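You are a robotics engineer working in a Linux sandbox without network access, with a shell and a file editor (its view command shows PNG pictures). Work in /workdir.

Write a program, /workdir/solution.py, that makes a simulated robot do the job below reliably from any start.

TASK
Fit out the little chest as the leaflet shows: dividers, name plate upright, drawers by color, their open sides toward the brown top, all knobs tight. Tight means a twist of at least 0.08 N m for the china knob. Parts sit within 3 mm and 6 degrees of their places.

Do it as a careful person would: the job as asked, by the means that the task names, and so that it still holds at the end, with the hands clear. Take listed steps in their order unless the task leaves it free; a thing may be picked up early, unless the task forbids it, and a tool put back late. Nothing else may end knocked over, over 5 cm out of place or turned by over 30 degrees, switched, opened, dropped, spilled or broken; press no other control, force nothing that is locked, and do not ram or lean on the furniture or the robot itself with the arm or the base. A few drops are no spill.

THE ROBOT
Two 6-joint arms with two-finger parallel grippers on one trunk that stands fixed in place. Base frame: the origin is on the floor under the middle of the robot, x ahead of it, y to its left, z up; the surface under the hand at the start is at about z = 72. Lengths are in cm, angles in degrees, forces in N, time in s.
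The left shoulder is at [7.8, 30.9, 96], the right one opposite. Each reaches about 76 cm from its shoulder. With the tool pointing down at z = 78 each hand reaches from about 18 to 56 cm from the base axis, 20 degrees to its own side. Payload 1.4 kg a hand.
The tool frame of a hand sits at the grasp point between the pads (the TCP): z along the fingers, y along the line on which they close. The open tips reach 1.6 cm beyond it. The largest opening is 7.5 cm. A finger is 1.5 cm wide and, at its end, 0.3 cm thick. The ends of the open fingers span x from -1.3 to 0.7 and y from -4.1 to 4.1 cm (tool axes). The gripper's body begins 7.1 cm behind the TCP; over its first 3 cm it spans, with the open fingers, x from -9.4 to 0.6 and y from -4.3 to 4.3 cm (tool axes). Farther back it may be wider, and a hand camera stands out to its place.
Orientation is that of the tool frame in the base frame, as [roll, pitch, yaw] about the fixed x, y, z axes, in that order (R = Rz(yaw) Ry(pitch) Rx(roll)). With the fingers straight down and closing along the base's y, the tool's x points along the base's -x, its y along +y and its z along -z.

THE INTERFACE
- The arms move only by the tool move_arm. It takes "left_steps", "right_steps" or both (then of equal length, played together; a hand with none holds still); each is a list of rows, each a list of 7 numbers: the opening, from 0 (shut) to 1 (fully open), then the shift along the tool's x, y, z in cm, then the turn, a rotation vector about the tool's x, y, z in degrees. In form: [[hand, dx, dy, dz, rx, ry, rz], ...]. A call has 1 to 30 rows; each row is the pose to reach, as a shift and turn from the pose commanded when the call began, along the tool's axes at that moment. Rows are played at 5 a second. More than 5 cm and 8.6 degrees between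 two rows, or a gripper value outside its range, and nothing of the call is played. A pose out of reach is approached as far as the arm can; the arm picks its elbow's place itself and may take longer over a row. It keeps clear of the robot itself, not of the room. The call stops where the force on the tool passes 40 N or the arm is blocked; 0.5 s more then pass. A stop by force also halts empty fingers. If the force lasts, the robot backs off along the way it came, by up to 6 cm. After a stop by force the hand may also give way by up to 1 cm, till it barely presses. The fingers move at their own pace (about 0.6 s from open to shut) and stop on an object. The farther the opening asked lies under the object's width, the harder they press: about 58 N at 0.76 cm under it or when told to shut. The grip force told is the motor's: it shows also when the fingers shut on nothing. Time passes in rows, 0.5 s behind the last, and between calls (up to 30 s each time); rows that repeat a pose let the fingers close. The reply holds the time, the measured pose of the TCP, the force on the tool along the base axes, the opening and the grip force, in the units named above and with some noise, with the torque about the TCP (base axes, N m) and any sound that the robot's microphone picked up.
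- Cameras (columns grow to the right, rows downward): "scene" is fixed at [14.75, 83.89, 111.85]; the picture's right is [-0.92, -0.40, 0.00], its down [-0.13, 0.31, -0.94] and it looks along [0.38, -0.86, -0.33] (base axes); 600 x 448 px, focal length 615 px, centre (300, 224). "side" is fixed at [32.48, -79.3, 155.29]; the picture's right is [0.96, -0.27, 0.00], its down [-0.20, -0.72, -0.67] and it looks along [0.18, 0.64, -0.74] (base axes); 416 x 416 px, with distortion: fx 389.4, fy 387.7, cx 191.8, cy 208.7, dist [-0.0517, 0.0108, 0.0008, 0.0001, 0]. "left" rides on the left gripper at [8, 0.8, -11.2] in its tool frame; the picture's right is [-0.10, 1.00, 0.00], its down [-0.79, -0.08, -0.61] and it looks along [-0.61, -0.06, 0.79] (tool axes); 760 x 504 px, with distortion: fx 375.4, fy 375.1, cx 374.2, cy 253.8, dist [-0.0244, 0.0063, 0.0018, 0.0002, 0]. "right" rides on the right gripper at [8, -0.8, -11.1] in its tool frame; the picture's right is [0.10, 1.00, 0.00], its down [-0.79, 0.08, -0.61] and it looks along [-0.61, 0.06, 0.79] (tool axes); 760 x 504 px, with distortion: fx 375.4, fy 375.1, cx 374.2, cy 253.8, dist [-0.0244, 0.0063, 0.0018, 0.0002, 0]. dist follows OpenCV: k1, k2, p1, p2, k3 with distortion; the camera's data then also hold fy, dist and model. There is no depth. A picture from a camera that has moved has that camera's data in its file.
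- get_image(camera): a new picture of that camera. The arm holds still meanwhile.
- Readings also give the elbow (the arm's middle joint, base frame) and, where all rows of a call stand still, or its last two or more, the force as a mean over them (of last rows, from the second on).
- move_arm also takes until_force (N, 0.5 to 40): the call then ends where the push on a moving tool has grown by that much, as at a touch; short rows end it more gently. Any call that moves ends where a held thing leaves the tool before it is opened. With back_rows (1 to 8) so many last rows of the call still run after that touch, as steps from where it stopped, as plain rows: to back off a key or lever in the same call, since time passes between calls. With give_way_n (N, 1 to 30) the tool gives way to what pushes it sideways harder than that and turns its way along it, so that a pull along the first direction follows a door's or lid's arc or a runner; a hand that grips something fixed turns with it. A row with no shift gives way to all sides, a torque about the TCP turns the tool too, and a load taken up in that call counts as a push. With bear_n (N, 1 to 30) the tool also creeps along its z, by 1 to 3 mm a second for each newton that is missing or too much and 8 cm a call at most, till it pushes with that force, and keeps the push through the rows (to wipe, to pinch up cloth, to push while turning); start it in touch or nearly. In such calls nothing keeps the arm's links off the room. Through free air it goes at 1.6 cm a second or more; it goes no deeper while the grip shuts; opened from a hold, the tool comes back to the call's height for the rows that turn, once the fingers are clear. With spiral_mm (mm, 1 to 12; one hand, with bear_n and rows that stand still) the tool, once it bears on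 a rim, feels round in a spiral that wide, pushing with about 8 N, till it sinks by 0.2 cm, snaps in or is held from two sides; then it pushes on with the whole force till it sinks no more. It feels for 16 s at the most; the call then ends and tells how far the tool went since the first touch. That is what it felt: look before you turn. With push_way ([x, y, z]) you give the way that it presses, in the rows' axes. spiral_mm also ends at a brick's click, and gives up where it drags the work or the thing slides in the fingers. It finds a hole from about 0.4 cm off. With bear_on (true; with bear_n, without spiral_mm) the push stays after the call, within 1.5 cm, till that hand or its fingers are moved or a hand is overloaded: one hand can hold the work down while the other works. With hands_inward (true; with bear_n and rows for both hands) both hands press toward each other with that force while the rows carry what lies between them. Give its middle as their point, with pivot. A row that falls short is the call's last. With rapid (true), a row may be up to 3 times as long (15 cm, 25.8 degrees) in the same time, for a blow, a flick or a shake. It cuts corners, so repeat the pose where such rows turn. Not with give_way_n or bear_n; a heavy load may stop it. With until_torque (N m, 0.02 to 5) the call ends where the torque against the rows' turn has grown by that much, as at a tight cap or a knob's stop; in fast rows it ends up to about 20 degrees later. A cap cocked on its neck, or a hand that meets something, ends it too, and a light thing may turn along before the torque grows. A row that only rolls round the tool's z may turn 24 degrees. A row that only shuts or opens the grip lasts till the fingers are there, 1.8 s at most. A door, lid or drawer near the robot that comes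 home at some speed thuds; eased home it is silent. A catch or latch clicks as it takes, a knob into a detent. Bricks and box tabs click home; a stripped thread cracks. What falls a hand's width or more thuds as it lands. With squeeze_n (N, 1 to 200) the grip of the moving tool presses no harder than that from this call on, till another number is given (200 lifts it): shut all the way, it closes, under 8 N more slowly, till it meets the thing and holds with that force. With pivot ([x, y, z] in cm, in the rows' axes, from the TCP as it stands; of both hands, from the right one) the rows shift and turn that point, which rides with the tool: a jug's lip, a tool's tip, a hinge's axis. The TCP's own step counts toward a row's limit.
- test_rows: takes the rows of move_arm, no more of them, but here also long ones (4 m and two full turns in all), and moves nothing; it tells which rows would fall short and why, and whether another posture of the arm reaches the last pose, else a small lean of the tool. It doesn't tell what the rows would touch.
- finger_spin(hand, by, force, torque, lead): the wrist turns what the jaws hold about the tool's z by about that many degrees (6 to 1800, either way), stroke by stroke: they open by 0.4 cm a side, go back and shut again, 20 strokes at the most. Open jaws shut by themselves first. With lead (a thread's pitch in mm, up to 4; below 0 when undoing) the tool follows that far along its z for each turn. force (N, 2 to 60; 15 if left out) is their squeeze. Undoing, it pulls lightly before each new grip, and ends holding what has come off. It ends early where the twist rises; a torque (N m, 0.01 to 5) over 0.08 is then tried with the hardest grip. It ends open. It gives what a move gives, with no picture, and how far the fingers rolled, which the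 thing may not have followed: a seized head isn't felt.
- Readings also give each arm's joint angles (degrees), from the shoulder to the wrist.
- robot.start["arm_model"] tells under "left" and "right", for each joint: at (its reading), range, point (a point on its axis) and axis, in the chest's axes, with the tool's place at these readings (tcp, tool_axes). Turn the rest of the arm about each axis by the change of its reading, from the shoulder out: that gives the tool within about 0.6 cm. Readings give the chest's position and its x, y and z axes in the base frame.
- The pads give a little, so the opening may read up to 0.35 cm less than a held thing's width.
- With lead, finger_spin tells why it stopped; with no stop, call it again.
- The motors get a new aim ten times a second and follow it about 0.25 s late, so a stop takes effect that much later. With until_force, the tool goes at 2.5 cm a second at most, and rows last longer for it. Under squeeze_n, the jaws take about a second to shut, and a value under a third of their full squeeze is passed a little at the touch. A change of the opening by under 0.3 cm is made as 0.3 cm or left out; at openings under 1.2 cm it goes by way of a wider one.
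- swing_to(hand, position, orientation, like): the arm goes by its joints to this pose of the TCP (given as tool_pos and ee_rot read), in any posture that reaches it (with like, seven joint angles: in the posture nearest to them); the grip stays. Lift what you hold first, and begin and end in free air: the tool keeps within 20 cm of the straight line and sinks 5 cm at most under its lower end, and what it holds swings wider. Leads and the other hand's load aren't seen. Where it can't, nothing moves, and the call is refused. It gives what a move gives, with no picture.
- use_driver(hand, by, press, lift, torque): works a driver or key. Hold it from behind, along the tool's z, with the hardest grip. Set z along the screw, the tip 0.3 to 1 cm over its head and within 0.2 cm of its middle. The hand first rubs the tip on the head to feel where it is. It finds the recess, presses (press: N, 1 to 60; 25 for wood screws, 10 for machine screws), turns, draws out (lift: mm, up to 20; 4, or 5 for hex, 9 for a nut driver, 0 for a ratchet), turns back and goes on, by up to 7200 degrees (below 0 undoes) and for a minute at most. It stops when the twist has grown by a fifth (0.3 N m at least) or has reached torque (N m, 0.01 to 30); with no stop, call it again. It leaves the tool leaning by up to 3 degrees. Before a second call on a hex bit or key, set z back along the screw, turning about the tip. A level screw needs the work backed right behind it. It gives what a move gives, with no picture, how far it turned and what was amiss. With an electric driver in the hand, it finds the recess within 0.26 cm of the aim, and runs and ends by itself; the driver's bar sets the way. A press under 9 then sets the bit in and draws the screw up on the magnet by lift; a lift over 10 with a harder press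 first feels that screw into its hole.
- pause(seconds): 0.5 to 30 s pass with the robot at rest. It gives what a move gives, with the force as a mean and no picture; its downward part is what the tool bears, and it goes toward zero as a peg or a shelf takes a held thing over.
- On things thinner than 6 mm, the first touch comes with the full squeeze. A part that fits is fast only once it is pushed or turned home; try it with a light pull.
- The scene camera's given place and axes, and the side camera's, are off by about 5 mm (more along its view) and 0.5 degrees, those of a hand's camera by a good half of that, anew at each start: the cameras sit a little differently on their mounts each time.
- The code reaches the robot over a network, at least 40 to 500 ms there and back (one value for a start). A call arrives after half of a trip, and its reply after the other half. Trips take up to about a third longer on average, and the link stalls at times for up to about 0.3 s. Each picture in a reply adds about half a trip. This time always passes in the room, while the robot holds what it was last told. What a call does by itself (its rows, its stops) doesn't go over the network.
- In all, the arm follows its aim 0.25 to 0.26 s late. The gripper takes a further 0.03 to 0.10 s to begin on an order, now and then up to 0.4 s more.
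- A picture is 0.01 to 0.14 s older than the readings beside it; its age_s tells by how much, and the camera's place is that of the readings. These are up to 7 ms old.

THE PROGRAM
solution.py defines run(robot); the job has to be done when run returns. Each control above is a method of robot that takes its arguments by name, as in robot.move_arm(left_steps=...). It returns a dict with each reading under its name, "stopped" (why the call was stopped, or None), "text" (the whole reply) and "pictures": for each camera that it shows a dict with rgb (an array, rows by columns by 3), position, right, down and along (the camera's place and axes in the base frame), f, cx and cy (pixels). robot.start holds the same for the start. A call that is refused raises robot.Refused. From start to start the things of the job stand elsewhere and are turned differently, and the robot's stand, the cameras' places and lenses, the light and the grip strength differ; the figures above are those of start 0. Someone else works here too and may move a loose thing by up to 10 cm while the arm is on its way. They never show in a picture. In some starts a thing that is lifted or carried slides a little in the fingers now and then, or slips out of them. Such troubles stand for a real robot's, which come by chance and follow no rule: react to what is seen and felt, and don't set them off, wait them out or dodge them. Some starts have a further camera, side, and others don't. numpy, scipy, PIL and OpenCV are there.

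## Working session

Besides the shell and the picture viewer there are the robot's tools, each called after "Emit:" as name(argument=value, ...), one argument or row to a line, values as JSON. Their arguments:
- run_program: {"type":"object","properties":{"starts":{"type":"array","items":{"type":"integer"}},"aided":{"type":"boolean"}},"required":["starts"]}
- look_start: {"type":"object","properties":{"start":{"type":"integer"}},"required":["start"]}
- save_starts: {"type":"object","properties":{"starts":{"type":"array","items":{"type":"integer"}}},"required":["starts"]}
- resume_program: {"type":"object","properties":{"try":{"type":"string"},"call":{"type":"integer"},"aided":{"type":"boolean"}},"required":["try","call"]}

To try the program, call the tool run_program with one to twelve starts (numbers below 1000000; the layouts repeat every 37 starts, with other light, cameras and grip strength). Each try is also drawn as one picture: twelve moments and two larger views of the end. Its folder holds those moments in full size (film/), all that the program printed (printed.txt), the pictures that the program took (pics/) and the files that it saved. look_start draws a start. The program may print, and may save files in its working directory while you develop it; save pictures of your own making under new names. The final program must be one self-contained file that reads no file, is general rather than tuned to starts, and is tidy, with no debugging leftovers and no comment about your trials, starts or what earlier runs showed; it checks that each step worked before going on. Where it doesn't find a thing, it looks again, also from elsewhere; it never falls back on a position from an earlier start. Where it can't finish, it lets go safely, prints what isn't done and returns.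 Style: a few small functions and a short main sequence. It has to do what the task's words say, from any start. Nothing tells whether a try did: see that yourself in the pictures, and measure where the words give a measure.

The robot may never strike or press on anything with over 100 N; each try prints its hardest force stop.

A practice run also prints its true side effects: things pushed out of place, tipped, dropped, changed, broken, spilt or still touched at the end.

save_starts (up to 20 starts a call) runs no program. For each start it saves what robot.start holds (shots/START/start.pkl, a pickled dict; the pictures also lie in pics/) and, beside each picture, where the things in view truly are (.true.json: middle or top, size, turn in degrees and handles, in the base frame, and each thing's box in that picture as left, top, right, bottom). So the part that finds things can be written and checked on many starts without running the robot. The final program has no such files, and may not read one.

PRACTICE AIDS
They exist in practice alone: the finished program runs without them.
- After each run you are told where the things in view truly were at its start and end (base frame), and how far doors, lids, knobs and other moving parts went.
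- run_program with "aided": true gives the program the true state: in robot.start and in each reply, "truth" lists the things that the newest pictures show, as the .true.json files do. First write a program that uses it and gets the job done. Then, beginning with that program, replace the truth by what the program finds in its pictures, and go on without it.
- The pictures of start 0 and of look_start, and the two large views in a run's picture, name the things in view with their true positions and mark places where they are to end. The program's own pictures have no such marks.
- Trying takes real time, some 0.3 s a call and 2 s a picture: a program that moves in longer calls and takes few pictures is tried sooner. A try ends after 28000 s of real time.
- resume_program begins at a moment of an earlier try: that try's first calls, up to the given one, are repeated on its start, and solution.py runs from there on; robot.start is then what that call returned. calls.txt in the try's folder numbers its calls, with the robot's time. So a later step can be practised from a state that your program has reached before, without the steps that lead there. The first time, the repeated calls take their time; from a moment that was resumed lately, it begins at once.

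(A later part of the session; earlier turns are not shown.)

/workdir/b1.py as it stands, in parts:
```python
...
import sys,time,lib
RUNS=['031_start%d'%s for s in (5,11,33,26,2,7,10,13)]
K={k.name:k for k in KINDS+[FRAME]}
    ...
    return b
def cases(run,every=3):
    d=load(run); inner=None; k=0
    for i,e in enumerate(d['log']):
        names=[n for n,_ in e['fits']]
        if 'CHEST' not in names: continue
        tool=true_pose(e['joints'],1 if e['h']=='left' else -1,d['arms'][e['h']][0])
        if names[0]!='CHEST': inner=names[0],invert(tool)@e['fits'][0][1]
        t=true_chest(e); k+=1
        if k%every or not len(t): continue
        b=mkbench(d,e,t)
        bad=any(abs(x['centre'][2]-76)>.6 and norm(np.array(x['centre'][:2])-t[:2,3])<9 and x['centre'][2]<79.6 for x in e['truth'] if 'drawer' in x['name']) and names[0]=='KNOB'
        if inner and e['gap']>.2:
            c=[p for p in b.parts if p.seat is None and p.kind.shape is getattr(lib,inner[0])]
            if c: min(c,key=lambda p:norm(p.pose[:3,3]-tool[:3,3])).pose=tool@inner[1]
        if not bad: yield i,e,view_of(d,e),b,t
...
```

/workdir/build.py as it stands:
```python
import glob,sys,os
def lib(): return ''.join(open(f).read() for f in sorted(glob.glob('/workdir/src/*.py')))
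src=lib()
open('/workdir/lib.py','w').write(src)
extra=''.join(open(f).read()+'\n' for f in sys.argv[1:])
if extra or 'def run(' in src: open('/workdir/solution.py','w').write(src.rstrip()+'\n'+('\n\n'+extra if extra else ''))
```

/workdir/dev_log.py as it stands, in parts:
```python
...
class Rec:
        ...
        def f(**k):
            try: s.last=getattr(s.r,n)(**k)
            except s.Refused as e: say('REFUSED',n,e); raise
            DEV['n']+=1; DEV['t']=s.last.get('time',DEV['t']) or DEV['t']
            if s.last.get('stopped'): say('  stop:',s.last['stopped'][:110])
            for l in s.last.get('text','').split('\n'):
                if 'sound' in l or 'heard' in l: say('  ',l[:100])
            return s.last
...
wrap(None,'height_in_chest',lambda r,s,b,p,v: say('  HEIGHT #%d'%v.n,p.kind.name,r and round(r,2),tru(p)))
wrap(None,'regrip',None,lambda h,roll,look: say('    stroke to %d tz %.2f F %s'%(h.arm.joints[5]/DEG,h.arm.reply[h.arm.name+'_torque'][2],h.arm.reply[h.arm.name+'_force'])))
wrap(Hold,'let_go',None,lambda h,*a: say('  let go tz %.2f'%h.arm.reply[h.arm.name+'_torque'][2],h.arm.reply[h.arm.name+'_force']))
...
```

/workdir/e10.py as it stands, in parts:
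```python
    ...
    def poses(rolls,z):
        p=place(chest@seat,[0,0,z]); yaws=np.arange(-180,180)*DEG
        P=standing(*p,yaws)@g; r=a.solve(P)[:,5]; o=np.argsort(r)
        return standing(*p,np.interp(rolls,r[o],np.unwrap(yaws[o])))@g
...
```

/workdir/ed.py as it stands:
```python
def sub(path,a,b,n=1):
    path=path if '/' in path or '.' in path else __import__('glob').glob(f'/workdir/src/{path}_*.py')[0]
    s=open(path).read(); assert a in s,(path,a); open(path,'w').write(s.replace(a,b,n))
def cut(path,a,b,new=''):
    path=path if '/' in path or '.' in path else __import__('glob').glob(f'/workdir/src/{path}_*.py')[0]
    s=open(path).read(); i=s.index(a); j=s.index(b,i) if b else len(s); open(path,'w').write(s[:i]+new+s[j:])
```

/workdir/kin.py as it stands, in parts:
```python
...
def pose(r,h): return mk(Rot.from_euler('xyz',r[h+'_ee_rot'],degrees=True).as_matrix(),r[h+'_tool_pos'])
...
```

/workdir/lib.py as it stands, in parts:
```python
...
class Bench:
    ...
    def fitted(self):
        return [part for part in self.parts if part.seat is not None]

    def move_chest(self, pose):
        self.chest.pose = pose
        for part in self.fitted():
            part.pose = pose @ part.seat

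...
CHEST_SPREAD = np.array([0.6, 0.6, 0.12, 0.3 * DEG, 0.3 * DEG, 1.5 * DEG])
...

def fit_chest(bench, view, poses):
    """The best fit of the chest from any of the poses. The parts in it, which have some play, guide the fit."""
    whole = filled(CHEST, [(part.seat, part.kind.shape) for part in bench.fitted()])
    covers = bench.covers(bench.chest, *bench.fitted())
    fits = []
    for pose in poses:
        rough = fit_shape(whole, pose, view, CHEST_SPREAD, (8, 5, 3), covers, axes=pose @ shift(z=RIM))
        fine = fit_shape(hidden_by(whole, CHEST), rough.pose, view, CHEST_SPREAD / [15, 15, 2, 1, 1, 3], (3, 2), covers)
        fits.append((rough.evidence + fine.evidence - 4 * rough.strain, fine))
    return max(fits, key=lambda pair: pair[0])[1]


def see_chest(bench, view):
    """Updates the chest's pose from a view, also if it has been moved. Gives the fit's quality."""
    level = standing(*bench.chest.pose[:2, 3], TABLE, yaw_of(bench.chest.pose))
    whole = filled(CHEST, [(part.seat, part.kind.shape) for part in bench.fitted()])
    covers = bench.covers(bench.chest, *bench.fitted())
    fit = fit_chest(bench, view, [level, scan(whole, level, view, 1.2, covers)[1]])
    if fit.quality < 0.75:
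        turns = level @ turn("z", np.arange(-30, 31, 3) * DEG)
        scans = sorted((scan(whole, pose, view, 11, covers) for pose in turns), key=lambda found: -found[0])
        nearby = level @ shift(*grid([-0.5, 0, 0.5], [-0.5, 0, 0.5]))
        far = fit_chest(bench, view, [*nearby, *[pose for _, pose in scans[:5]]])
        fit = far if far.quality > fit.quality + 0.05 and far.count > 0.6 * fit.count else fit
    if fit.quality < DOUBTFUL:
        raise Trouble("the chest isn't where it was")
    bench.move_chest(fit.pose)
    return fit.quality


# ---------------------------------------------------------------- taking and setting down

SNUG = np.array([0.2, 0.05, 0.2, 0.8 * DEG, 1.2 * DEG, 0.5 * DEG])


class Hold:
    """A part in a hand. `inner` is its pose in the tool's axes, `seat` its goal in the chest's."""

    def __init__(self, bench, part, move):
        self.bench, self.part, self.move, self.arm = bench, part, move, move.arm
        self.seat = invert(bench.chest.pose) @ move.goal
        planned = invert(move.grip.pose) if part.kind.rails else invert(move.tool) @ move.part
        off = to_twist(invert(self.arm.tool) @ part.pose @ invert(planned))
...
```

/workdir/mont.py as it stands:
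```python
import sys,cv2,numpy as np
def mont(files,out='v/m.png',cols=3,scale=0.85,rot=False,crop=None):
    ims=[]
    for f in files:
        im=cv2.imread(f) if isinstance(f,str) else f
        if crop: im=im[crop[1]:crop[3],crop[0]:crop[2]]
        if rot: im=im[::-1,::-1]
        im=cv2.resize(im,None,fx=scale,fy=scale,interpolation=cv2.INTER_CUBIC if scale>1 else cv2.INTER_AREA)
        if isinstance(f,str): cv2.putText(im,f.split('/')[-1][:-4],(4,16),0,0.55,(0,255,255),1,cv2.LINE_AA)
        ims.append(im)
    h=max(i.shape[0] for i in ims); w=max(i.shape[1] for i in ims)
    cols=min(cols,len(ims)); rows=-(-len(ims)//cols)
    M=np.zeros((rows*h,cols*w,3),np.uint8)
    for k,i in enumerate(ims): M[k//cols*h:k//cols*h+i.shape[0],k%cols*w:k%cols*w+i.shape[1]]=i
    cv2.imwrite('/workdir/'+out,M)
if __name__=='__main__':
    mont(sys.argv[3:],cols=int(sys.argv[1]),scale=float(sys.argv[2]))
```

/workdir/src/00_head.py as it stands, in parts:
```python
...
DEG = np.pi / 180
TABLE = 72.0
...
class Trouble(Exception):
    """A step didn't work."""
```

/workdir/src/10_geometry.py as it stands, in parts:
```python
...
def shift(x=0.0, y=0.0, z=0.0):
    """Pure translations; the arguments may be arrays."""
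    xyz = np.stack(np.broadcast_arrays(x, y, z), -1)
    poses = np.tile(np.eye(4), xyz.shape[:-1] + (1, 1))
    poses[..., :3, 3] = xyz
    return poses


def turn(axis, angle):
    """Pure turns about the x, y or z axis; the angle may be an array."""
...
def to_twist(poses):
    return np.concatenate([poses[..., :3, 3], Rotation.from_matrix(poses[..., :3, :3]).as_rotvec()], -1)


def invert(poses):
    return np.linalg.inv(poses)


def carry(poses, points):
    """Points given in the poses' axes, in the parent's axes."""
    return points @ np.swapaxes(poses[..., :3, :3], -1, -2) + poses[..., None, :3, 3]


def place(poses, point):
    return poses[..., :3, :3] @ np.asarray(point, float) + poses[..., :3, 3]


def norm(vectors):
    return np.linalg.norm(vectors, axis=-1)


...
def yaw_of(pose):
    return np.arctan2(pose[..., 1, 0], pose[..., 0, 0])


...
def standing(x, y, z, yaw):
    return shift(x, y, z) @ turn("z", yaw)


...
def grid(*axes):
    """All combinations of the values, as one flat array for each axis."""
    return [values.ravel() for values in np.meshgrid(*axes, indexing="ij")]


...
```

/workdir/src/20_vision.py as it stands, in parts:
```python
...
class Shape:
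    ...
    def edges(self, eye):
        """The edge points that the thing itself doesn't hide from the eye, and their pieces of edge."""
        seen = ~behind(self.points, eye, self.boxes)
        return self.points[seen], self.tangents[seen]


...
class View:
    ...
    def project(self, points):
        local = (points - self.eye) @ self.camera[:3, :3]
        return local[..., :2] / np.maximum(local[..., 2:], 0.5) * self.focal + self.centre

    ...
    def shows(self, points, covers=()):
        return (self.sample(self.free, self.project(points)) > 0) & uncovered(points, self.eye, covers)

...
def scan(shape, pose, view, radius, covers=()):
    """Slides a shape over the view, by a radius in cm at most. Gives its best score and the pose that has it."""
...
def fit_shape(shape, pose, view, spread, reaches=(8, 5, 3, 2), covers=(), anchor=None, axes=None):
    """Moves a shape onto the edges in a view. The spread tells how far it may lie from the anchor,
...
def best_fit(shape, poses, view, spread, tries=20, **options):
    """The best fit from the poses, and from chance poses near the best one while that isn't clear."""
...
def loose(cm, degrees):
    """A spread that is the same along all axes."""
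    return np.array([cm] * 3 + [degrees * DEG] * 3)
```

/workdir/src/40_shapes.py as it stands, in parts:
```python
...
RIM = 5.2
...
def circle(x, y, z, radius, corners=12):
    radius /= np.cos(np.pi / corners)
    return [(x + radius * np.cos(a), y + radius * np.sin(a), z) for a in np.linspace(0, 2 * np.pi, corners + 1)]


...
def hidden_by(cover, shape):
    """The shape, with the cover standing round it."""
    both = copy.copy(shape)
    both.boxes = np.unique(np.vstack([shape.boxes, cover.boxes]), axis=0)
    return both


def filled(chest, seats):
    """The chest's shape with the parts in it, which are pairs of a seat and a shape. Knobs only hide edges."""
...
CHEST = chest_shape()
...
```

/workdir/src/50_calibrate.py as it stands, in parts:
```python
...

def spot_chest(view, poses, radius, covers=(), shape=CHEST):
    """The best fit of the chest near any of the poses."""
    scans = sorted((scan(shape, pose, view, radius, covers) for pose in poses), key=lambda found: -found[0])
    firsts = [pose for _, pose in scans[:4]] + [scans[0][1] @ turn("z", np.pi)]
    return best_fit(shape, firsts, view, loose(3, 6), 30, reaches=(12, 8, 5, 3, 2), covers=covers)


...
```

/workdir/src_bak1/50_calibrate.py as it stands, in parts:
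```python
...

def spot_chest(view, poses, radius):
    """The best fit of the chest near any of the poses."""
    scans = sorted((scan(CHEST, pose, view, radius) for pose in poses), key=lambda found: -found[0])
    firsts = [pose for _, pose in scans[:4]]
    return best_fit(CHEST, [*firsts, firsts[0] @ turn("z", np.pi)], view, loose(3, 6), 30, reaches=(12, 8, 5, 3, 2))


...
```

```bash
cd /workdir && for s in 5 11 33 26 2 7 10 13; do echo "== $s"; awk '/CP [0-9]+ knob/,0' runs/031_start$s/printed.txt | grep -E "stop:|stroke|let go|knob:|CP|REFUSED" | sed -E 's/^[0-9]+\/[0-9]+s +//; s/ F \[.*//; s/stroke to //; s/stop: stopped in row ([0-9]+) \(.*\): (the [a-z]+ [a-z]+).*/STOP\1(\2)/; s/ tz /:/; s/\[[^]]*\]//' | tr '\n' ' ' | sed 's/CP/\nCP/g' | cut -c1-420; echo; done
```

```text
== 5

CP 14 knob knob: it isn't where it was 
CP 15 knob 105:0.05 knob: the chest isn't where it was 
CP 16 knob 105:0.10 105:0.08 105:0.09 105:0.06 105:0.06 105:0.04 104:0.01 105:0.11 knob: the knob isn't on its stud 
CP 17 knob 105:0.04 104:0.07 104:0.08 105:0.08 105:0.09 105:0.00 105:0.10 104:0.10 105:0.09 105:0.07 STOP29(the torque grew) 94:-0.01 let go:0.22  
CP 18 knob 105:0.08 knob: the knob isn't on its stud 
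CP 19 knob knob: the fingers met something 

== 11

CP 12 knob 104:0.05 105:0.07 105:0.10 105:0.10 105:0.10 105:0.04 105:0.09 104:0.10 105:0.15 104:0.09 STOP11(the torque grew) -35:0.00 let go:0.21  
CP 13 knob knob: it doesn't go in let go:-0.05  
CP 14 knob 105:0.10 105:0.09 105:0.12 104:0.10 105:0.08 105:0.11 105:0.16 105:0.09 104:0.11 105:0.09 STOP21(the torque grew) 39:-0.01 let go:0.35  
CP 15 knob 105:0.08 105:0.07 105:0.05 105:0.11 105:0.07 105:0.09 105:0.09 105:0.07 105:0.10 105:0.07 STOP23(the torque grew) 54:0.00 let go:0.28  
CP 16 knob STOP8(the arm was) knob: stopped in row 8 (right hand): the arm was blocked (arm near the robot's body); the commanded pose is now the measured one 
CP 17 knob let go:0.01  105:0.07 knob: the knob isn't on its stud 
CP 18 knob 105:0.07 105:0.11 105:0.08 105:0.10 105:0.06 105:0.08 105:0.12 105:0.10 105:0.08 105:0.12 STOP20(the torque grew) 32:-0.11 let go:0.25  knob: it isn't home 
CP 19 knob knob: it doesn't go in let go:0.02  
CP 20 knob 106:0.14 104:0.02 105:0.10 105:0.05 105:0.13 105:0.11 105:0.11 104:0.15 104:0.16 105:0.11 STOP9(the torque grew) -54:-0.16 -20:0.10 STOP3(the torque grew) -100:0.02 -66:0.10 STOP3(the torque grew) -99:-0.09 STOP5(the held thing) knob: stopped in row 5 (left hand): the held thing left the tool; the commanded pose is now the measured one 

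== 33

CP 12 knob let go:-0.05  105:0.06 knob: the knob isn't on its stud 
CP 13 knob 105:0.09 104:0.11 105:0.10 105:0.07 105:0.06 knob: the knob isn't on its stud 
CP 14 knob 105:0.02 104:0.10 105:0.10 105:0.11 REFUSED move_arm row 1 steps farther than a row can; nothing moved knob: row 1 steps farther than a row can; nothing moved 
CP 15 knob 105:0.09 knob: the knob isn't on its stud 
CP 16 knob knob: the chest isn't where it was let go:0.02  
CP 17 knob knob: no hand can take it there 

== 26

CP 16 knob 105:0.13 105:0.14 105:0.07 105:0.11 105:0.12 105:0.12 105:0.12 104:0.08 105:0.09 105:0.05 STOP9(the torque grew) -50:0.03 let go:0.31  
CP 17 knob 105:0.09 105:0.12 104:0.06 knob: the knob isn't on its stud 
CP 18 knob let go:0.02  knob: it doesn't go in let go:-0.01  
CP 19 knob 105:0.07 105:0.04 105:0.09 104:0.02 105:0.09 105:0.05 105:0.06 105:0.08 105:0.06 105:0.07 STOP22(the torque grew) 42:0.03 let go:0.33  
CP 20 knob let go:0.02  105:0.05 knob: the knob isn't on its stud     regrip(hold, -end, stroke % 3 == 0) 

== 2

CP 11 knob let go:-0.02  105:0.12 105:0.11 105:0.12 105:0.09 105:0.12 STOP20(the torque grew) 24:-0.11 REFUSED move_arm row 1 steps farther than a row can; nothing moved knob: row 1 steps farther than a row can; nothing moved 
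CP 12 knob knob: it isn't where it was 
CP 13 knob knob: it isn't where it was 
CP 14 knob knob: it isn't where it was 
CP 15 knob knob: it isn't where it was 
CP 16 knob knob: it isn't where it was 
CP 17 knob knob: it isn't where it was 
CP 18 knob knob: it isn't where it was 

== 7

CP 12 knob 105:0.06 knob: the knob isn't on its stud 
CP 13 knob knob: it doesn't go in let go:0.04  
CP 14 knob 105:0.10 105:0.05 105:0.09 105:0.09 105:0.06 105:0.08 105:0.09 105:0.07 105:0.09 105:0.12 STOP15(the torque grew) -4:-0.08 let go:0.31  knob: it isn't home 
CP 15 knob knob: it isn't where it was 
CP 16 knob knob: the arm fell short 
CP 17 knob let go:0.01  knob: it isn't where it was 
CP 18 knob 105:0.06 knob: the knob isn't on its stud     regrip(hold, -end, stroke % 3 == 0) 

== 10

CP 16 knob let go:0.02  105:0.08 105:0.09 105:0.09 105:0.12 105:0.13 105:0.09 105:0.05 105:0.11 105:0.07 105:0.12 104:0.12 STOP4(the torque grew) -86:0.01 let go:0.34  
CP 17 knob 105:0.06 105:0.07 105:0.09 105:0.08 105:0.11 105:0.09 105:0.07 105:0.06 105:0.11 105:0.08 105:0.10 STOP5(the torque grew) -79:0.00 let go:0.21  
CP 18 knob 105:0.09 knob: the knob isn't on its stud 
CP 19 knob 105:0.09 105:0.04 105:0.06 105:0.06 105:0.08 105:0.12 105:0.11 105:0.14 105:0.04 105:0.07 105:0.12 STOP4(the torque grew) -87:-0.04 let go:0.34  
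CP 20 knob 105:0.10 105:0.05 105:0.06 104:0.08 105:0.08 105:0.07 105:0.09 105:0.11 105:0.08 105:0.09 105:0.06 STOP9(the torque grew) -51:-0.01 let go:0.27  
CP 21 knob 105:0.11 knob: the knob isn't on its stud 
CP 22 knob 

== 13

CP 13 knob 105:0.08 knob: the knob isn't on its stud 
CP 14 knob 105:0.09 105:0.09 105:0.12 105:0.06 105:0.10 105:0.09 105:0.10 105:0.07 105:0.09 105:0.11 105:0.12 STOP7(the torque grew) -61:-0.02 let go:0.30  
CP 15 knob 105:0.11 105:0.05 105:0.06 105:0.02 105:0.12 105:0.09 105:0.09 104:0.06 104:0.06 104:0.04 105:0.05 STOP6(the torque grew) -71:-0.01 let go:0.37  
CP 16 knob 105:0.04 105:0.04 STOP1(the held thing) knob: stopped in row 1 (right hand): the held thing left the tool; the commanded pose is now the measured one 
CP 17 knob let go:0.04  let go:-0.04  knob: it doesn't go in 
CP 18 knob 105:0.07 105:0.07 105:0.06 105:0.05 knob: the chest isn't where it was 
CP 19 knob 104:0.05 105:0.09 105:0.07 105:0.10 105:0.09 105:0.08 105:0.08 105:0.08 105:0.07 105:0.07 105:0.11 STOP6(the torque grew) -67:-0.03 let go:0.40  
CP 20 knob knob: it doesn't go in let go:-0.01  
CP 21 knob knob: it doesn't go in 
```

```bash
cd /workdir && f(){ awk "/CP $2 knob/,/CP $(($2+1)) /" runs/031_start$1/printed.txt | grep -vE "sight|close|stroke to 10" | sed -E 's/^[0-9]+\/[0-9]+s +//; s/ +/ /g' | cut -c1-170; }; f 11 20 | tail -22; echo; f 11 13 | head -40; echo; f 13 20 | head -32
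```

```text
Traceback (most recent call last):
 File "solution.py", line 2032, in run
 else: _run(robot)
 ~~~~^^^^^^^
 File "solution.py", line 1928, in run
 all(do_step(bench, step) for step in STEPS)
 ~~~^^^^^^^^^^^^^^^^^^^^^^^^^^^^^^^^^^^^^^^^
 File "solution.py", line 1928, in <genexpr>
 all(do_step(bench, step) for step in STEPS)
 ~~~~~~~^^^^^^^^^^^^^
 File "solution.py", line 1917, in do_step
 recover(bench)
 ~~~~~~~^^^^^^^
 File "solution.py", line 1972, in g
 s=before(*a,**k) if before else None
 ~~~~~~^^^^^^^^
 File "solution.py", line 1998, in _rc
 if DEV['troubles']>globals().get('MAXT',7) or DEV['t']>4500: raise SystemError('too many troubles')
 ^^^^^^^^^^^^^^^^^^^^^^^^^^^^^^^^^^^^^^
SystemError: too many troubles
END real 5037s pics 389 open ['knob', 'knob', 'knob']

CP 13 knob
LOCATE knob [41.2 -7.1 73.4] l0 y0 T[41.3, -7.0, 73.2] y177 t0
plan left w2.3 slant11 lean0 roll-64 room13 -> SEAT [34.4 10.7] l0
grasped [ 0.06 -0.08 -0.15 -0.02 0.07 0.01] gap 2.18
held #217 q[0.66 0.66] [-0.1 -0. 0.2 -0. 0.9 0. ] gap 2.18
front q0.32 lift 0.0
#218 off [-0.61 -0.45 3.43 4.96 -1.28 0.3 ] cq0.90 [ 0.6 -0.1 0. ] q[0.76 0.78] [-0. -0. 0.1 0.1 0.2 -0. ] T[34.2, 10.9, 82.5] y138 t1
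front q0.30 lift 0.0
#219 off [-0.62 0.09 2.57 -0.01 0.13 0.06] cq0.83 [ 0.4 -0.1 -0.1] q[0.68 0.66] [-0. -0. 0.1 0.2 0.2 -0. ] T[34.9, 11.3, 81.5] y137 t5
#220 off [-0.25 -0.14 1.34 0.57 -0.71 0.29] cq0.82 [ 0.3 -0.1 -0.2] T[35.4, 10.8, 80.2] y137 t5
front q0.07 lift 0.0
#221 off [-0.62 -0.44 2.11 1.88 0.6 -0.16] cq0.77 [0.3 0.1 0.2] q[0.7 0.7] [-0. 0. 0.2 0.2 0.5 -0. ] T[35.3, 10.9, 81.0] y137 t5
front q0.32 lift 0.0
#222 off [-0.01 0.5 2.68 -1.67 0.14 0.33] cq0.83 [-0.2 -0.1 -0.2] q[0.67 0.67] [-0. -0. 0.2 0.1 0.6 -0. ] T[36.1, 11.3, 81.5] y137 t7
#223 off [ 0.01 0.47 0.13 -7.6 -0.09 0.07] cq0.83 [-0.1 0.4 0.1] T[35.7, 10.7, 79.4] y137 t5
#224 off [-0.93 -0.9 0.9 8.91 0.5 -0.18] cq0.69 [ 0.7 -0.2 -0. ] T[35.2, 10.0, 80.1] y137 t3
front q0.18 lift 0.8
front q0.13 lift 0.0
front q0.27 lift 0.0
#225 off [ 0.8 0.14 2.66 -0.99 0.48 0.25] cq0.87 [-0.9 0. 0.2] q[0.68 0.69] [-0. -0. 0.1 0.1 0.6 -0. ] T[36.4, 10.7, 81.5] y137 t5
front q0.34 lift 0.0
#226 off [-0.25 0.11 2.54 0.52 -0.26 -0.09] cq0.83 [ 0.2 -0.1 -0.1] q[0.73 0.73] [-0. -0. 0.1 -0. 0.5 0. ] T[35.6, 11.0, 81.4] y137 t5
#227 off [-0.35 -0.25 0.5 -0.2 -0.23 0.16] cq0.75 [ 0.2 0.1 -0.1] T[35.6, 10.6, 79.4] y137 t5
#228 off [-0.38 0.11 1.05 0.02 0.81 0.01] cq0.81 [0. 0. 0.1] T[35.6, 10.9, 79.9] y137 t5
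front q0.06 lift 0.6
front q0.34 lift 0.0
front q0.35 lift 0.0
#229 off [-0.43 0.12 1.98 -0.3 1.48 0.04] cq0.84 [-0.2 0. 0.1] q[0.69 0.72] [-0. 0. 0.1 0.2 0.5 -0. ] T[35.4, 11.0, 80.9] y137 t5
front q0.37 lift 0.0
#230 off [-0.02 0.13 2.52 0.73 0.19 0.32] cq0.85 [-0. -0. -0.] q[0.69 0.69] [-0. -0. 0.1 0.2 0.5 -0. ] T[35.8, 11.0, 81.4] y137 t4
#231 off [ 0.24 -0.2 0.51 0.11 -0.12 0.27] cq0.81 [-0.3 -0. -0.2] T[35.6, 10.6, 79.4] y137 t5
#232 off [ 0.29 -0.04 1.29 -0.28 0.33 -0.16] cq0.81 [-0.4 0. 0.2] T[35.3, 10.9, 80.2] y136 t5
front q0.03 lift 0.8
front q0.29 lift 0.0
front q0.33 lift 0.0
#233 off [-0.25 0.1 2.23 -0.36 -0.57 -0.09] cq0.85 [ 0.3 -0.1 -0.2] q[0.68 0.74] [ 0. -0. 0.1 0.2 -0.4 -0. ] T[35.2, 11.1, 81.1] y136 t5
front q0.25 lift 0.0
#234 off [-0.22 -0.1 2.59 0.59 0.91 -0.13] cq0.88 [ 0.2 -0. 0. ] q[0.71 0.7 ] [-0. 0. 0.1 0.1 0.5 -0. ] T[35.3, 10.9, 81.5] y136 t4
#235 off [-0.13 -0.29 0.46 -0.02 -0.03 0.05] cq0.77 [0.2 0.1 0. ] T[35.4, 10.5, 79.4] y136 t5
#236 off [-0.62 -0.07 1.41 0.33 0.47 -0.12] cq0.81 [0.3 0.1 0.2] T[35.3, 10.8, 80.3] y136 t5

CP 20 knob
LOCATE knob [ 51. -23.9 74.3] l0 y0 T[50.9, -23.8, 74.1] y-1 t0
plan right w2.3 slant11 lean0 roll5 room28 -> SEAT [38.9 2.9] l0
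grasped [-0.19 0.1 -0.27 -0.12 -0.28 -0.1 ] gap 2.16
held #332 q[0.68 0.74] [ 0.2 0. 0.2 -0. -0.4 0. ] gap 2.16
front q0.52 lift 0.0
#333 off [0.16 0.12 3.23 0.59 1. 0.21] cq0.85 [ 0.2 -0.2 0. ] q[0.62 0.69] [ 0.2 0. 0.3 0.1 0. -0. ] T[38.9, 3.1, 82.6] y-50 t1
front q0.54 lift 0.0
#334 off [ 0.04 0.14 2.86 -0.18 -0.23 -0.18] cq0.94 [ 0. -0. 0.2] q[0.61 0.67] [0.2 0. 0.3 0. 0.2 0. ] T[38.7, 3.3, 82.4] y-50 t0
#335 off [-0.11 0.14 3.02 2.33 0.78 0.69] cq0.91 [-0. 0.1 -0.2] T[38.7, 3.3, 82.4] y-49 t2
front q0.51 lift 0.0
#336 off [ 0.01 0.22 2.85 0.52 0.3 -0.17] cq0.93 [ 0.1 -0.1 0.3] q[0.56 0.66] [0.2 0. 0.3 0. 0.2 0. ] T[38.8, 3.3, 82.4] y-50 t1
front q0.54 lift 0.0
#337 off [-0.11 -0.02 2.86 0.25 0.24 0.1 ] cq0.92 [-0.1 0. -0.1] q[0.64 0.66] [ 0.1 0. 0.3 -0. 0.2 0. ] T[38.5, 3.3, 82.4] y-50 t0
#338 off [-0.19 -0.05 3. 1.84 0.91 0.8 ] cq0.91 [-0.1 0.1 -0.2] T[38.6, 3.3, 82.4] y-49 t2
front q0.50 lift 0.0
#339 off [-0.07 0.08 2.79 0.05 0.37 0.06] cq0.93 [ 0.1 -0.1 0.2] q[0.6 0.67] [ 0.1 0. 0.3 -0. 0.2 0. ] T[38.6, 3.4, 82.4] y-50 t0
front q0.50 lift 0.0
#340 off [-0.08 -0.01 2.79 0.39 0.23 0.11] cq0.92 [-0. 0. 0.] q[0.62 0.64] [ 0.1 0. 0.3 -0.1 0.2 0. ] T[38.5, 3.3, 82.4] y-50 t1
#341 off [-0.18 -0.03 2.94 1.55 0.82 0.71] cq0.92 [-0.1 0. -0.3] T[38.6, 3.4, 82.3] y-49 t1
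front q0.52 lift 0.0
#342 off [-0.09 0.08 2.81 -0.17 0.23 -0.08] cq0.93 [ 0.1 -0.1 0.2] q[0.64 0.63] [0.1 0. 0.3 0. 0. 0. ] T[38.6, 3.4, 82.3] y-50 t0
front q0.50 lift 0.0
#343 off [-0.24 0.06 2.98 0.54 0.2 0.06] cq0.93 [-0. 0. -0.1] q[0.61 0.67] [0.2 0. 0.2 0. 0. 0. ] T[38.6, 3.4, 82.4] y-50 t1
#344 off [-0.24 0.13 2.95 1.33 0.74 0.56] cq0.92 [-0. -0. -0.] T[38.6, 3.4, 82.4] y-50 t2
front q0.51 lift 0.0
#345 off [-0.25 0.16 2.91 0.43 0.82 0.39] cq0.93 [0. 0. 0.] q[0.64 0.67] [ 0.3 0. 0.2 -0. 0.3 0. ] T[38.6, 3.4, 82.4] y-50 t1
front q0.51 lift 0.0
#346 off [-0.21 0.12 2.96 0.72 0.54 0.1 ] cq0.92 [-0. 0. 0.] q[0.61 0.64] [ 0.2 0. 0.2 -0. -0.1 0. ] T[38.7, 3.4, 82.4] y-50 t1
#347 off [-0.19 0.24 2.9 1.28 0.4 0.64] cq0.92 [-0. -0. -0.1] T[38.7, 3.4, 82.4] y-50 t2
front q0.52 lift 0.0
#348 off [-0.04 0.2 2.83 0.82 0.54 0.09] cq0.93 [-0. 0. 0.] q[0.61 0.63] [ 0.1 0. 0.3 0.1 0. -0. ] T[38.7, 3.4, 82.4] y-50 t1
```

```bash
cd /workdir && cp -r src src_bak2 && cat dl.py p1b.py | cut -c1-220 && sed -i 's/(5,11,33,26,2,7,10,13)/(5,33,26,2,7,10)/' b1.py && python - <<'E'
from ed import *
sub('50','def spot_chest(view, poses, radius, covers=(), shape=CHEST):','def spot_chest(view, poses, radius):')
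sub('50','scan(shape, pose, view, radius, covers) for pose in poses','scan(CHEST, pose, view, radius) for pose in poses')
sub('50','best_fit(shape, firsts, view, loose(3, 6), 30, reaches=(12, 8, 5, 3, 2), covers=covers)','best_fit(CHEST, firsts, view, loose(3, 6), 30, reaches=(12, 8, 5, 3, 2))')
E
python build.py dev_log.py; (OMP_NUM_THREADS=1 python b1.py 0 .6 > /tmp/a & OMP_NUM_THREADS=1 python b1.py 1 .6 > /tmp/b; wait; cat /tmp/a /tmp/b)
```

```text
from lib import *
import pickle
np.set_printoptions(precision=2,suppress=True,linewidth=200)
def load(run):
    d=pickle.load(open(f'/workdir/runs/{run}/data.pkl','rb'))
    return d
def view_of(d,e,errors=None,mask=True):
    er,mount,rm=d['arms'][e['h']]
    if errors is not None: er=errors
    pic=dict(e['pic']); pic['rgb']=cv2.imdecode(pic['rgb'],1)
    tool=true_pose(e['joints'],1 if e['h']=='left' else -1,er)
    v=View(pic,tool@mount); v.tool=tool; v.raw=cv2.undistort(pic['rgb'],np.array([[v.focal[0],0,v.centre[0]],[0,v.focal[1],v.centre[1]],[0,0,1]]),np.array(pic['dist'],float))
    if mask: v.mask_gripper(tool,e['gap'])
    return v
def crop(v,pt,r=60,s=5,shapes=(),gamma=1):
    c=v.project(np.array(pt,float)).round().astype(int)
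    src=getattr(v,'raw',None)
    if src is None: src=v.rgb.clip(0,255).astype(np.uint8)
    im=cv2.copyMakeBorder(src[:,:,::-1],300,300,300,300,0)
    c=np.clip(c,[-200,-200],[960,700])
    im=im[c[1]+300-r:c[1]+300+r,c[0]+300-r:c[0]+300+r]
    im=cv2.resize(im,None,fx=s,fy=s,interpolation=cv2.INTER_CUBIC)
    if gamma!=1: im=(255*(im/255.)**gamma).astype(np.uint8)
    for k,(sh,pose) in enumerate(shapes):
        P,_=sh.edges(carry(invert(pose),v.eye[None])[0])
        for p in (v.project(carry(pose,P))-c+r+.5)*s-.5: cv2.circle(im,tuple((p*4).round().astype(int)),4,[(0,255,0),(255,0,0),(0,0,255)][k%3],-1,cv2.LINE_AA,2)
    return np.ascontiguousarray(im[::-1,::-1])
STARTS=[37,38,41,43,49,51,57,63,65,66,69,72]
def dataset(s,run='029'):
    d=load(f'{run}_start{s}')
    V=[view_of(d,e) for e in d['log'] if e['masked']]
    H=[e['h'] for e in d['log'] if e['masked']]
    for h in ('left','right'):
        own=[v for v,k in zip(V,H) if k==h]; w=table_color(own)
        for v in own: v.white=w
    return d,V
from p1 import *
JOBS=open_jobs(None)
for s in eval(sys.argv[1]):
    b=bench_of(s); t0=time.time(); c0=b.chest.pose; o=[]
    for it in range(4):
        m=plan_drag(b,JOBS)
        if not m: break
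        way=blend(m.part,m.goal,np.linspace(0,1,7)); bl=[p for p,k in in_the_way(b,way[None]).items() if k[0]]
        for p in bl:
            try: a=plan_move(b,p,m.goal@dict(JOBS)[p.kind],way); p.pose=a.goal; o.append(p.kind.name[:4]+':'+desc(a))
            except Trouble: o.append('FAIL '+p.kind.name)
        if not bl: b.move_chest(m.goal); o.append('drag '+desc(m))
    print(s,c0[:2,3],o,b.chest.pose[:2,3],round(yaw_of(invert(c0)@b.chest.pose)/DEG),'w%.0f'%working_costs(b,b.chest.pose[None],JOBS)[0],'%.0fs'%(time.time()-t0),flush=True)
    out=[]
    for kind,seat in JOBS[:3]:
        p=b.loose(kind)[0]
        try: m=plan_move(b,p,b.chest.pose@seat); out.append(desc(m)+'>'*(not m.final))
        except Trouble: out.append('FAIL')
        p.seat=seat;p.pose=b.chest.pose@seat
    print('    ',out)
031_start5 57 0.3s q [0.06 0.65 0.75] err [0.16 0.81 1.38] old [0.39 1.81 4.36] z,tilt,yaw [0.18 1.58 0.63 1.  ]
     [61.    1.    0.6  -1.09  0.17 -0.05  0.2   0.63  0.79  0.07  0.18]
     [80.    2.    0.84 -0.75  0.    0.18 -0.12 -0.58  1.   -0.73  0.01]
     [124.     6.     0.72   0.54   0.16  -0.06  -1.08   0.29   0.32  -0.02   0.15]
     [187.     9.     0.    -0.17   0.94   0.     0.     0.    -0.43   0.65   0.31]
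     [193.     9.     0.     0.1   -0.35   0.     0.     0.    -1.34   0.33   0.18]
     [211.     9.     0.67  -1.31   0.04  -0.02  -0.48   0.39   0.43  -0.31   0.31]
031_start26 38 0.3s q [0.   0.67 0.81] err [0.15 0.62 1.29] old [0.16 0.75 0.82] z,tilt,yaw [0.22 0.96 1.01 0.63]
     [52.    1.    0.    0.62 -1.16  0.    0.    0.   -0.24 -0.03  0.3 ]
     [72.    3.    0.51  0.08 -1.18  0.01 -0.23  0.45  0.06  0.06  0.02]
     [117.     6.     0.    -0.37  -0.96   0.     0.     0.     0.73  -0.04   0.03]
     [258.    11.     0.83   0.97   0.1    0.06  -0.15   0.2   -0.11   0.09   0.03]
031_start7 44 0.4s q [0.51 0.63 0.74] err [0.13 0.26 0.49] old [0.22 2.58 3.04] z,tilt,yaw [0.14 1.08 0.56 0.81]
     [267.    10.     0.    -0.86   1.27   0.     0.     0.    -1.34  -0.09   0.53]
     [276.    10.     0.6   -0.29  -0.08   0.05  -0.41  -0.94  -0.82   0.03   0.01]
031_start33 38 0.4s q [0.47 0.65 0.78] err [0.14 0.51 1.4 ] old [0.17 0.42 0.56] z,tilt,yaw [0.21 0.78 0.5  0.61]
     [152.     8.     0.73   1.63   0.09   0.18   0.14  -0.23  -0.66   0.36   0.24]
     [244.    10.     0.    -1.35   0.23   0.     0.     0.    -0.58  -0.03  -0.17]
031_start2 22 0.3s q [0.   0.57 0.81] err [0.14 0.73 0.93] old [0.14 0.59 1.11] z,tilt,yaw [0.16 0.54 0.61 0.78]
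     [68.    1.    0.   -0.85  0.16  0.    0.    0.   -0.57  0.11 -0.01]
     [80.    3.    0.56  0.07  0.85  0.09  0.16 -0.45  0.07  0.1  -0.03]
     [88.    3.    0.    0.63  0.84  0.    0.    0.    1.15 -0.11  0.03]
031_start10 40 0.3s q [0.46 0.72 0.87] err [0.16 0.7  1.1 ] old [0.12 0.33 0.61] z,tilt,yaw [0.15 1.12 0.86 0.93]
     [47.    0.    0.62  0.7   0.07 -0.05 -0.45  0.22  0.9  -0.02  0.05]
     [85.    3.    0.   -0.37 -0.96  0.    0.    0.    0.73  0.01 -0.1 ]
     [104.     5.     0.88   0.64  -0.02  -0.04  -0.78  -0.14   0.18   0.04  -0.02]
     [141.     7.     0.81   1.15   0.01  -0.04  -0.27  -0.06   0.13  -0.12  -0.  ]
     [206.    11.     0.59   0.16  -0.12  -0.05   1.61  -0.49   0.28   0.06   0.1 ]
     [242.    12.     0.77   1.01   0.04   0.2   -0.42   0.19   0.81   0.05   0.13]
```

```bash
cd /workdir && python - <<'E'
from ed import *
cut('75','def fit_chest(',None,'''def see_chest(bench, view):
    """Updates the chest's pose from a view, also if it has been moved. The parts in it, which have some play,
    only guide the fit. As it has many like edges side by side, the fit is tried again from steps aside."""
    whole = filled(CHEST, [(part.seat, part.kind.shape) for part in bench.fitted()])
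    covers = bench.covers(bench.chest, *bench.fitted())

    def best_of(poses, fits):
        levels = standing(poses[:, 0, 3], poses[:, 1, 3], TABLE, yaw_of(poses))
        fits += [fit_shape(whole, pose, view, CHEST_SPREAD, (9, 5, 3), covers, axes=pose @ shift(z=RIM)) for pose in levels]
        return max(fits, key=lambda fit: fit.evidence - 4 * fit.strain)

    def climb(fit):
        for steps in (shift(x=[-1.3, -0.9, -0.45, 0.45, 0.9, 1.3]), shift(y=[-1.3, -0.9, -0.45, 0.45, 0.9, 1.3]),
                      shift(x=[-0.7, -0.35, 0, 0.35, 0.7])):
            fit = best_of(fit.pose @ steps, [fit])
        return fit

    rough = climb(best_of(bench.chest.pose[None], []))
    if rough.quality < 0.6:
        turns = bench.chest.pose @ turn("z", np.arange(-30, 31, 3) * DEG)
        scans = sorted((scan(whole, pose, view, 11, covers) for pose in turns), key=lambda found: -found[0])
        rough = climb(best_of(np.array([pose for _, pose in scans[:5]]), [rough]))
    fit = fit_shape(hidden_by(whole, CHEST), rough.pose, view, CHEST_SPREAD / [15, 15, 2, 1, 1, 3], (3, 2), covers)
    if fit.quality < 0.45:
        raise Trouble("the chest isn't where it was")
    bench.move_chest(fit.pose)
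    return fit.quality


''')
E
python build.py dev_log.py; (OMP_NUM_THREADS=1 python b1.py 0 .6 > /tmp/a & OMP_NUM_THREADS=1 python b1.py 1 .6 > /tmp/b; wait; cat /tmp/a /tmp/b)
```

```text
031_start5 57 0.3s q [0.63 0.72 0.76] err [0.12 0.57 1.03] old [0.39 1.85 4.32] z,tilt,yaw [0.18 0.67 0.62 1.  ]
     [80.    2.    0.84 -0.75  0.    0.18 -0.12 -0.58  1.   -0.73  0.01]
     [232.    10.     0.72  -0.97  -0.05  -0.07   1.19  -0.51   0.84   1.52   0.35]
     [235.    10.     0.74  -1.01  -0.03  -0.09   0.    -0.66   0.91   4.21   0.27]
     [238.    10.     0.61  -0.64  -0.09   0.12   0.31   0.55   1.49   4.12   0.29]
     [241.    10.     0.76  -1.41  -0.08   0.33  -0.43  -0.66   1.01   4.35   0.34]
     [244.    10.     0.62  -0.99  -0.04  -0.05   0.71  -0.6    0.79   4.35   0.29]
031_start26 38 0.3s q [0.71 0.76 0.83] err [0.11 0.25 0.29] old [0.14 0.77 0.83] z,tilt,yaw [0.15 0.61 0.4  0.38]
031_start7 44 0.3s q [0.62 0.66 0.76] err [0.12 0.23 0.29] old [0.22 2.58 3.04] z,tilt,yaw [0.1  0.6  0.51 0.77]
031_start33 38 0.4s q [0.58 0.71 0.79] err [0.13 0.31 0.34] old [0.15 0.41 0.57] z,tilt,yaw [0.21 0.45 0.49 0.56]
     [171.     9.     0.55  -0.36   0.28  -0.03   0.46   0.61   0.38  -0.36   0.27]
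     [244.    10.     0.6   -0.03  -0.17   0.06  -0.19   0.05   0.04  -0.03  -0.17]
031_start2 22 0.4s q [0.7  0.75 0.83] err [0.12 0.16 0.59] old [0.14 0.59 1.11] z,tilt,yaw [0.12 0.62 0.55 0.48]
     [153.     9.     0.83   0.14   0.9    0.1    0.11  -0.03   0.11   0.13   0.05]
031_start10 40 0.3s q [0.76 0.82 0.9 ] err [0.08 0.24 0.75] old [0.12 0.33 0.61] z,tilt,yaw [0.15 0.78 0.43 1.01]
     [104.     5.     0.88   0.62  -0.02  -0.04  -0.81  -0.15   0.19   0.04  -0.02]
     [131.     6.     0.76   0.94   0.09  -0.    -0.17   0.12   0.39  -0.23   0.08]
```

```bash
cd /workdir && cat b1s.py; cat > b1t.py <<'E'
from b1 import *
from mont import mont
ims=[]
for s,L in eval(sys.argv[1]).items():
    for i,e,v,b,t in cases('031_start%d'%s,1):
        if i not in L: continue
        whole = filled(CHEST, [(p.seat, p.kind.shape) for p in b.fitted()]); cov=b.covers(b.chest,*b.fitted())
        res=[]
        for dx,dy in zip(*grid(np.arange(-1.5,1.6,.3),np.arange(-1.2,1.3,.4))):
            p=t@shift(dx,dy); f=fit_shape(whole,p,v,CHEST_SPREAD,(9,5,3),cov,axes=p@shift(z=RIM)); w=to_twist(invert(t)@f.pose@shift(z=5))
            res.append((f.evidence-4*f.strain,f.quality,f.count,f.strain,w[0],w[1],f))
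        res.sort(key=lambda r:-r[0]); keep=[]
        for r in res:
            if all(np.hypot(r[4]-k[4],r[5]-k[5])>.25 for k in keep): keep.append(r)
        print(s,i,*[np.array(k[:6]) for k in keep[:3]],sep='\n   ')
        im=v.raw[:,:,::-1].copy()
        P,_=hidden_by(whole,CHEST).edges(place(invert(keep[0][6].pose),v.eye)); P=carry(keep[0][6].pose,P); P=P[v.shows(P,cov)]
        for q in v.project(P): cv2.circle(im,tuple(q.round().astype(int)),1,(0,255,0),-1)
        ims.append(np.ascontiguousarray(im[::-1,::-1]))
mont(ims,cols=3,scale=.8)
E
python b1t.py "{5:[80,235],2:[153],10:[104,131],33:[171]}"
```

```text
from b1 import *
from mont import mont
def draw(v,shape,pose,covers,s=2):
    im=cv2.resize(v.raw[:,:,::-1],None,fx=s,fy=s,interpolation=cv2.INTER_CUBIC)
    *m,clear,sh=match_edges(shape,pose,np.eye(4),v,2,covers); er,_=edge_errors(pose,*m)
    for q,g in zip((v.project(carry(pose,m[1]))+.5)*s-.5,clear*(abs(er)<1)): cv2.circle(im,tuple(q.round().astype(int)),2,(0,int(255*g),int(255*(1-g))),-1)
    return np.ascontiguousarray(im[::-1,::-1])
if __name__=='__main__':
  ims=[]; lib.DOUBTFUL=0
  for run,idx in eval(sys.argv[1]).items():
    for i,e,v,b,t in cases('031_start%d'%run,1):
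        if i in idx:
            q=see_chest(b,v); shape=filled(CHEST,[(p.seat,p.kind.shape) for p in b.fitted()])
            im=draw(v,shape,b.chest.pose,b.covers(b.chest,*b.fitted()))[300:,260:1260].copy(); cv2.putText(im,'%d %d q%.2f'%(run,i,q),(4,25),0,.9,(0,255,255),2); ims.append(im)
  mont(ims,cols=3,scale=.52)
5
   80
   [263.42   0.76 817.49   5.96  -0.77   0.  ]
   [ 74.27   0.54 723.4    5.74  -0.79   0.85]
   [ 49.3    0.51 696.97   5.36  -0.79   1.18]
5
   235
   [ 45.66   0.5  553.43   1.62  -0.96  -0.04]
   [ -8.8    0.44 536.06   6.14  -1.39  -0.07]
   [-10.04   0.41 571.57   3.6    0.12  -0.04]
2
   153
   [216.66   0.77 617.23   1.93   0.14   0.05]
   [133.41   0.64 609.79   2.33   0.46   0.02]
   [113.14   0.62 534.34   0.63   0.12   0.9 ]
10
   104
   [220.69   0.83 531.83   1.87   0.14  -0.03]
   [174.22   0.73 545.51   1.15  -0.35  -0.03]
   [159.17   0.73 527.29   2.59   1.2   -0.02]
10
   131
   [267.77   0.84 606.65   0.3   -0.22   0.07]
   [137.86   0.67 513.95   0.14   0.94   0.09]
   [118.33   0.61 628.68   2.18  -1.09   0.07]
33
   171
   [ 22.48   0.47 457.41   2.22  -0.35   0.3 ]
   [ 19.49   0.56 428.57  10.12  -0.46  -0.11]
   [ -1.27   0.42 411.17   1.97  -0.37  -1.2 ]
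```

View /workdir/v/m.png

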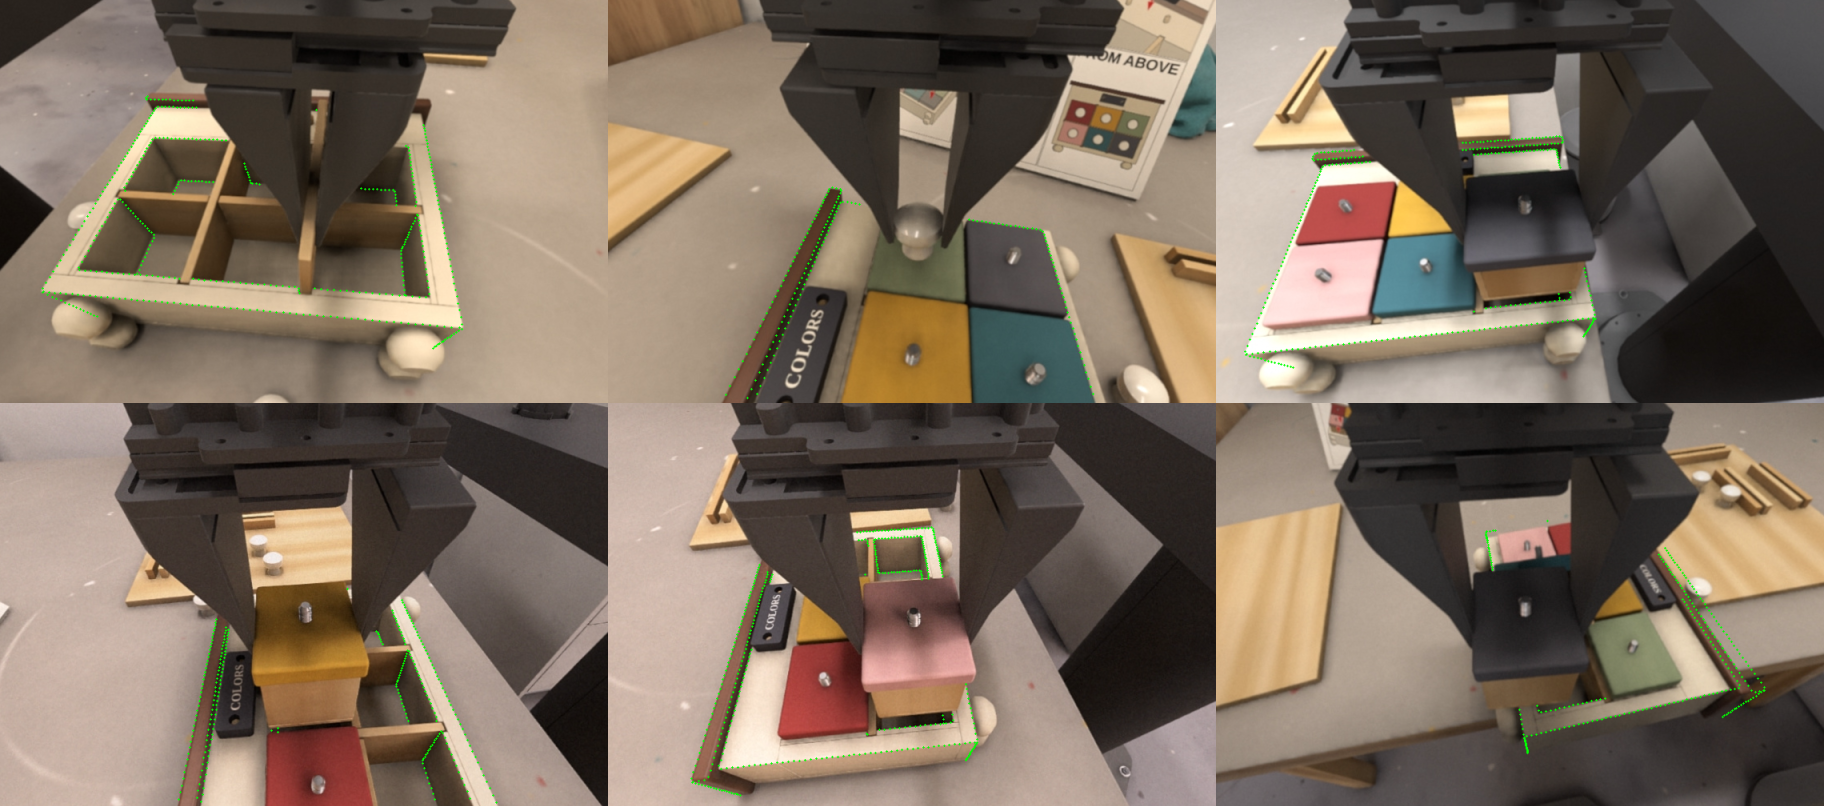

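```bash
cd /workdir && python - <<'E'
from ed import *
cut('75','    def climb(fit):','    rough = climb(best_of(bench','''    def climb(fit):
        steps = np.arange(-4.5, 5)
        for _ in range(3):
            first = fit.pose
            for aside in (shift(x=0.27 * steps), shift(y=0.27 * steps), turn("z", steps[::3] * DEG)):
                fit = best_of(fit.pose @ aside, [fit])
            if norm((fit.pose - first)[:3, 3]) < 0.2:
                break
        return fit

''')
E
python build.py dev_log.py; sed -i 's/def cases(run,every=3)/def cases(run,every=2)/' b1.py; (OMP_NUM_THREADS=1 python b1.py 0 .5 > /tmp/a & OMP_NUM_THREADS=1 python b1.py 1 .5 > /tmp/b; wait; cat /tmp/a /tmp/b)
```

```text
031_start5 85 0.7s q [0.69 0.71 0.77] err [0.11 0.46 1.33] old [0.37 1.93 4.47] z,tilt,yaw [0.28 0.68 0.68 0.92]
     [233.    10.     0.74  -0.92   0.08  -0.09   0.2   -0.56   0.81   1.95   0.38]
     [235.    10.     0.67   2.46  -0.    -0.05   0.42  -0.76   0.91   4.21   0.27]
     [237.    10.     0.69  -0.75  -0.07  -0.05   0.31  -0.74   0.81   4.65   0.2 ]
     [239.    10.     0.74  -0.86  -0.01  -0.14  -0.09  -0.6    0.86   4.43   0.23]
     [241.    10.     0.76  -1.41  -0.08   0.33  -0.43  -0.66   1.     4.35   0.34]
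     [243.    10.     0.71  -1.1   -0.06   0.32  -0.41  -0.6    0.92   5.08   0.35]
031_start26 58 0.7s q [0.71 0.75 0.83] err [0.14 0.23 0.28] old [0.16 0.77 0.94] z,tilt,yaw [0.2  0.67 0.4  0.41]
031_start7 66 0.7s q [0.63 0.66 0.77] err [0.11 0.22 0.27] old [0.23 2.51 3.35] z,tilt,yaw [0.1  0.6  0.45 0.82]
031_start33 57 0.7s q [0.67 0.72 0.8 ] err [0.14 0.33 0.39] old [0.15 0.41 1.01] z,tilt,yaw [0.21 0.45 0.5  0.61]
     [245.    10.     0.57  -0.11  -0.2    0.05  -0.09  -0.11  -0.02  -0.81  -0.03]
031_start2 34 0.7s q [0.69 0.73 0.81] err [0.12 0.23 0.26] old [0.16 0.66 1.28] z,tilt,yaw [0.14 0.61 0.54 0.45]
031_start10 60 0.6s q [0.77 0.85 0.91] err [0.08 0.18 0.22] old [0.11 0.46 0.69] z,tilt,yaw [0.15 0.74 0.42 1.11]
```

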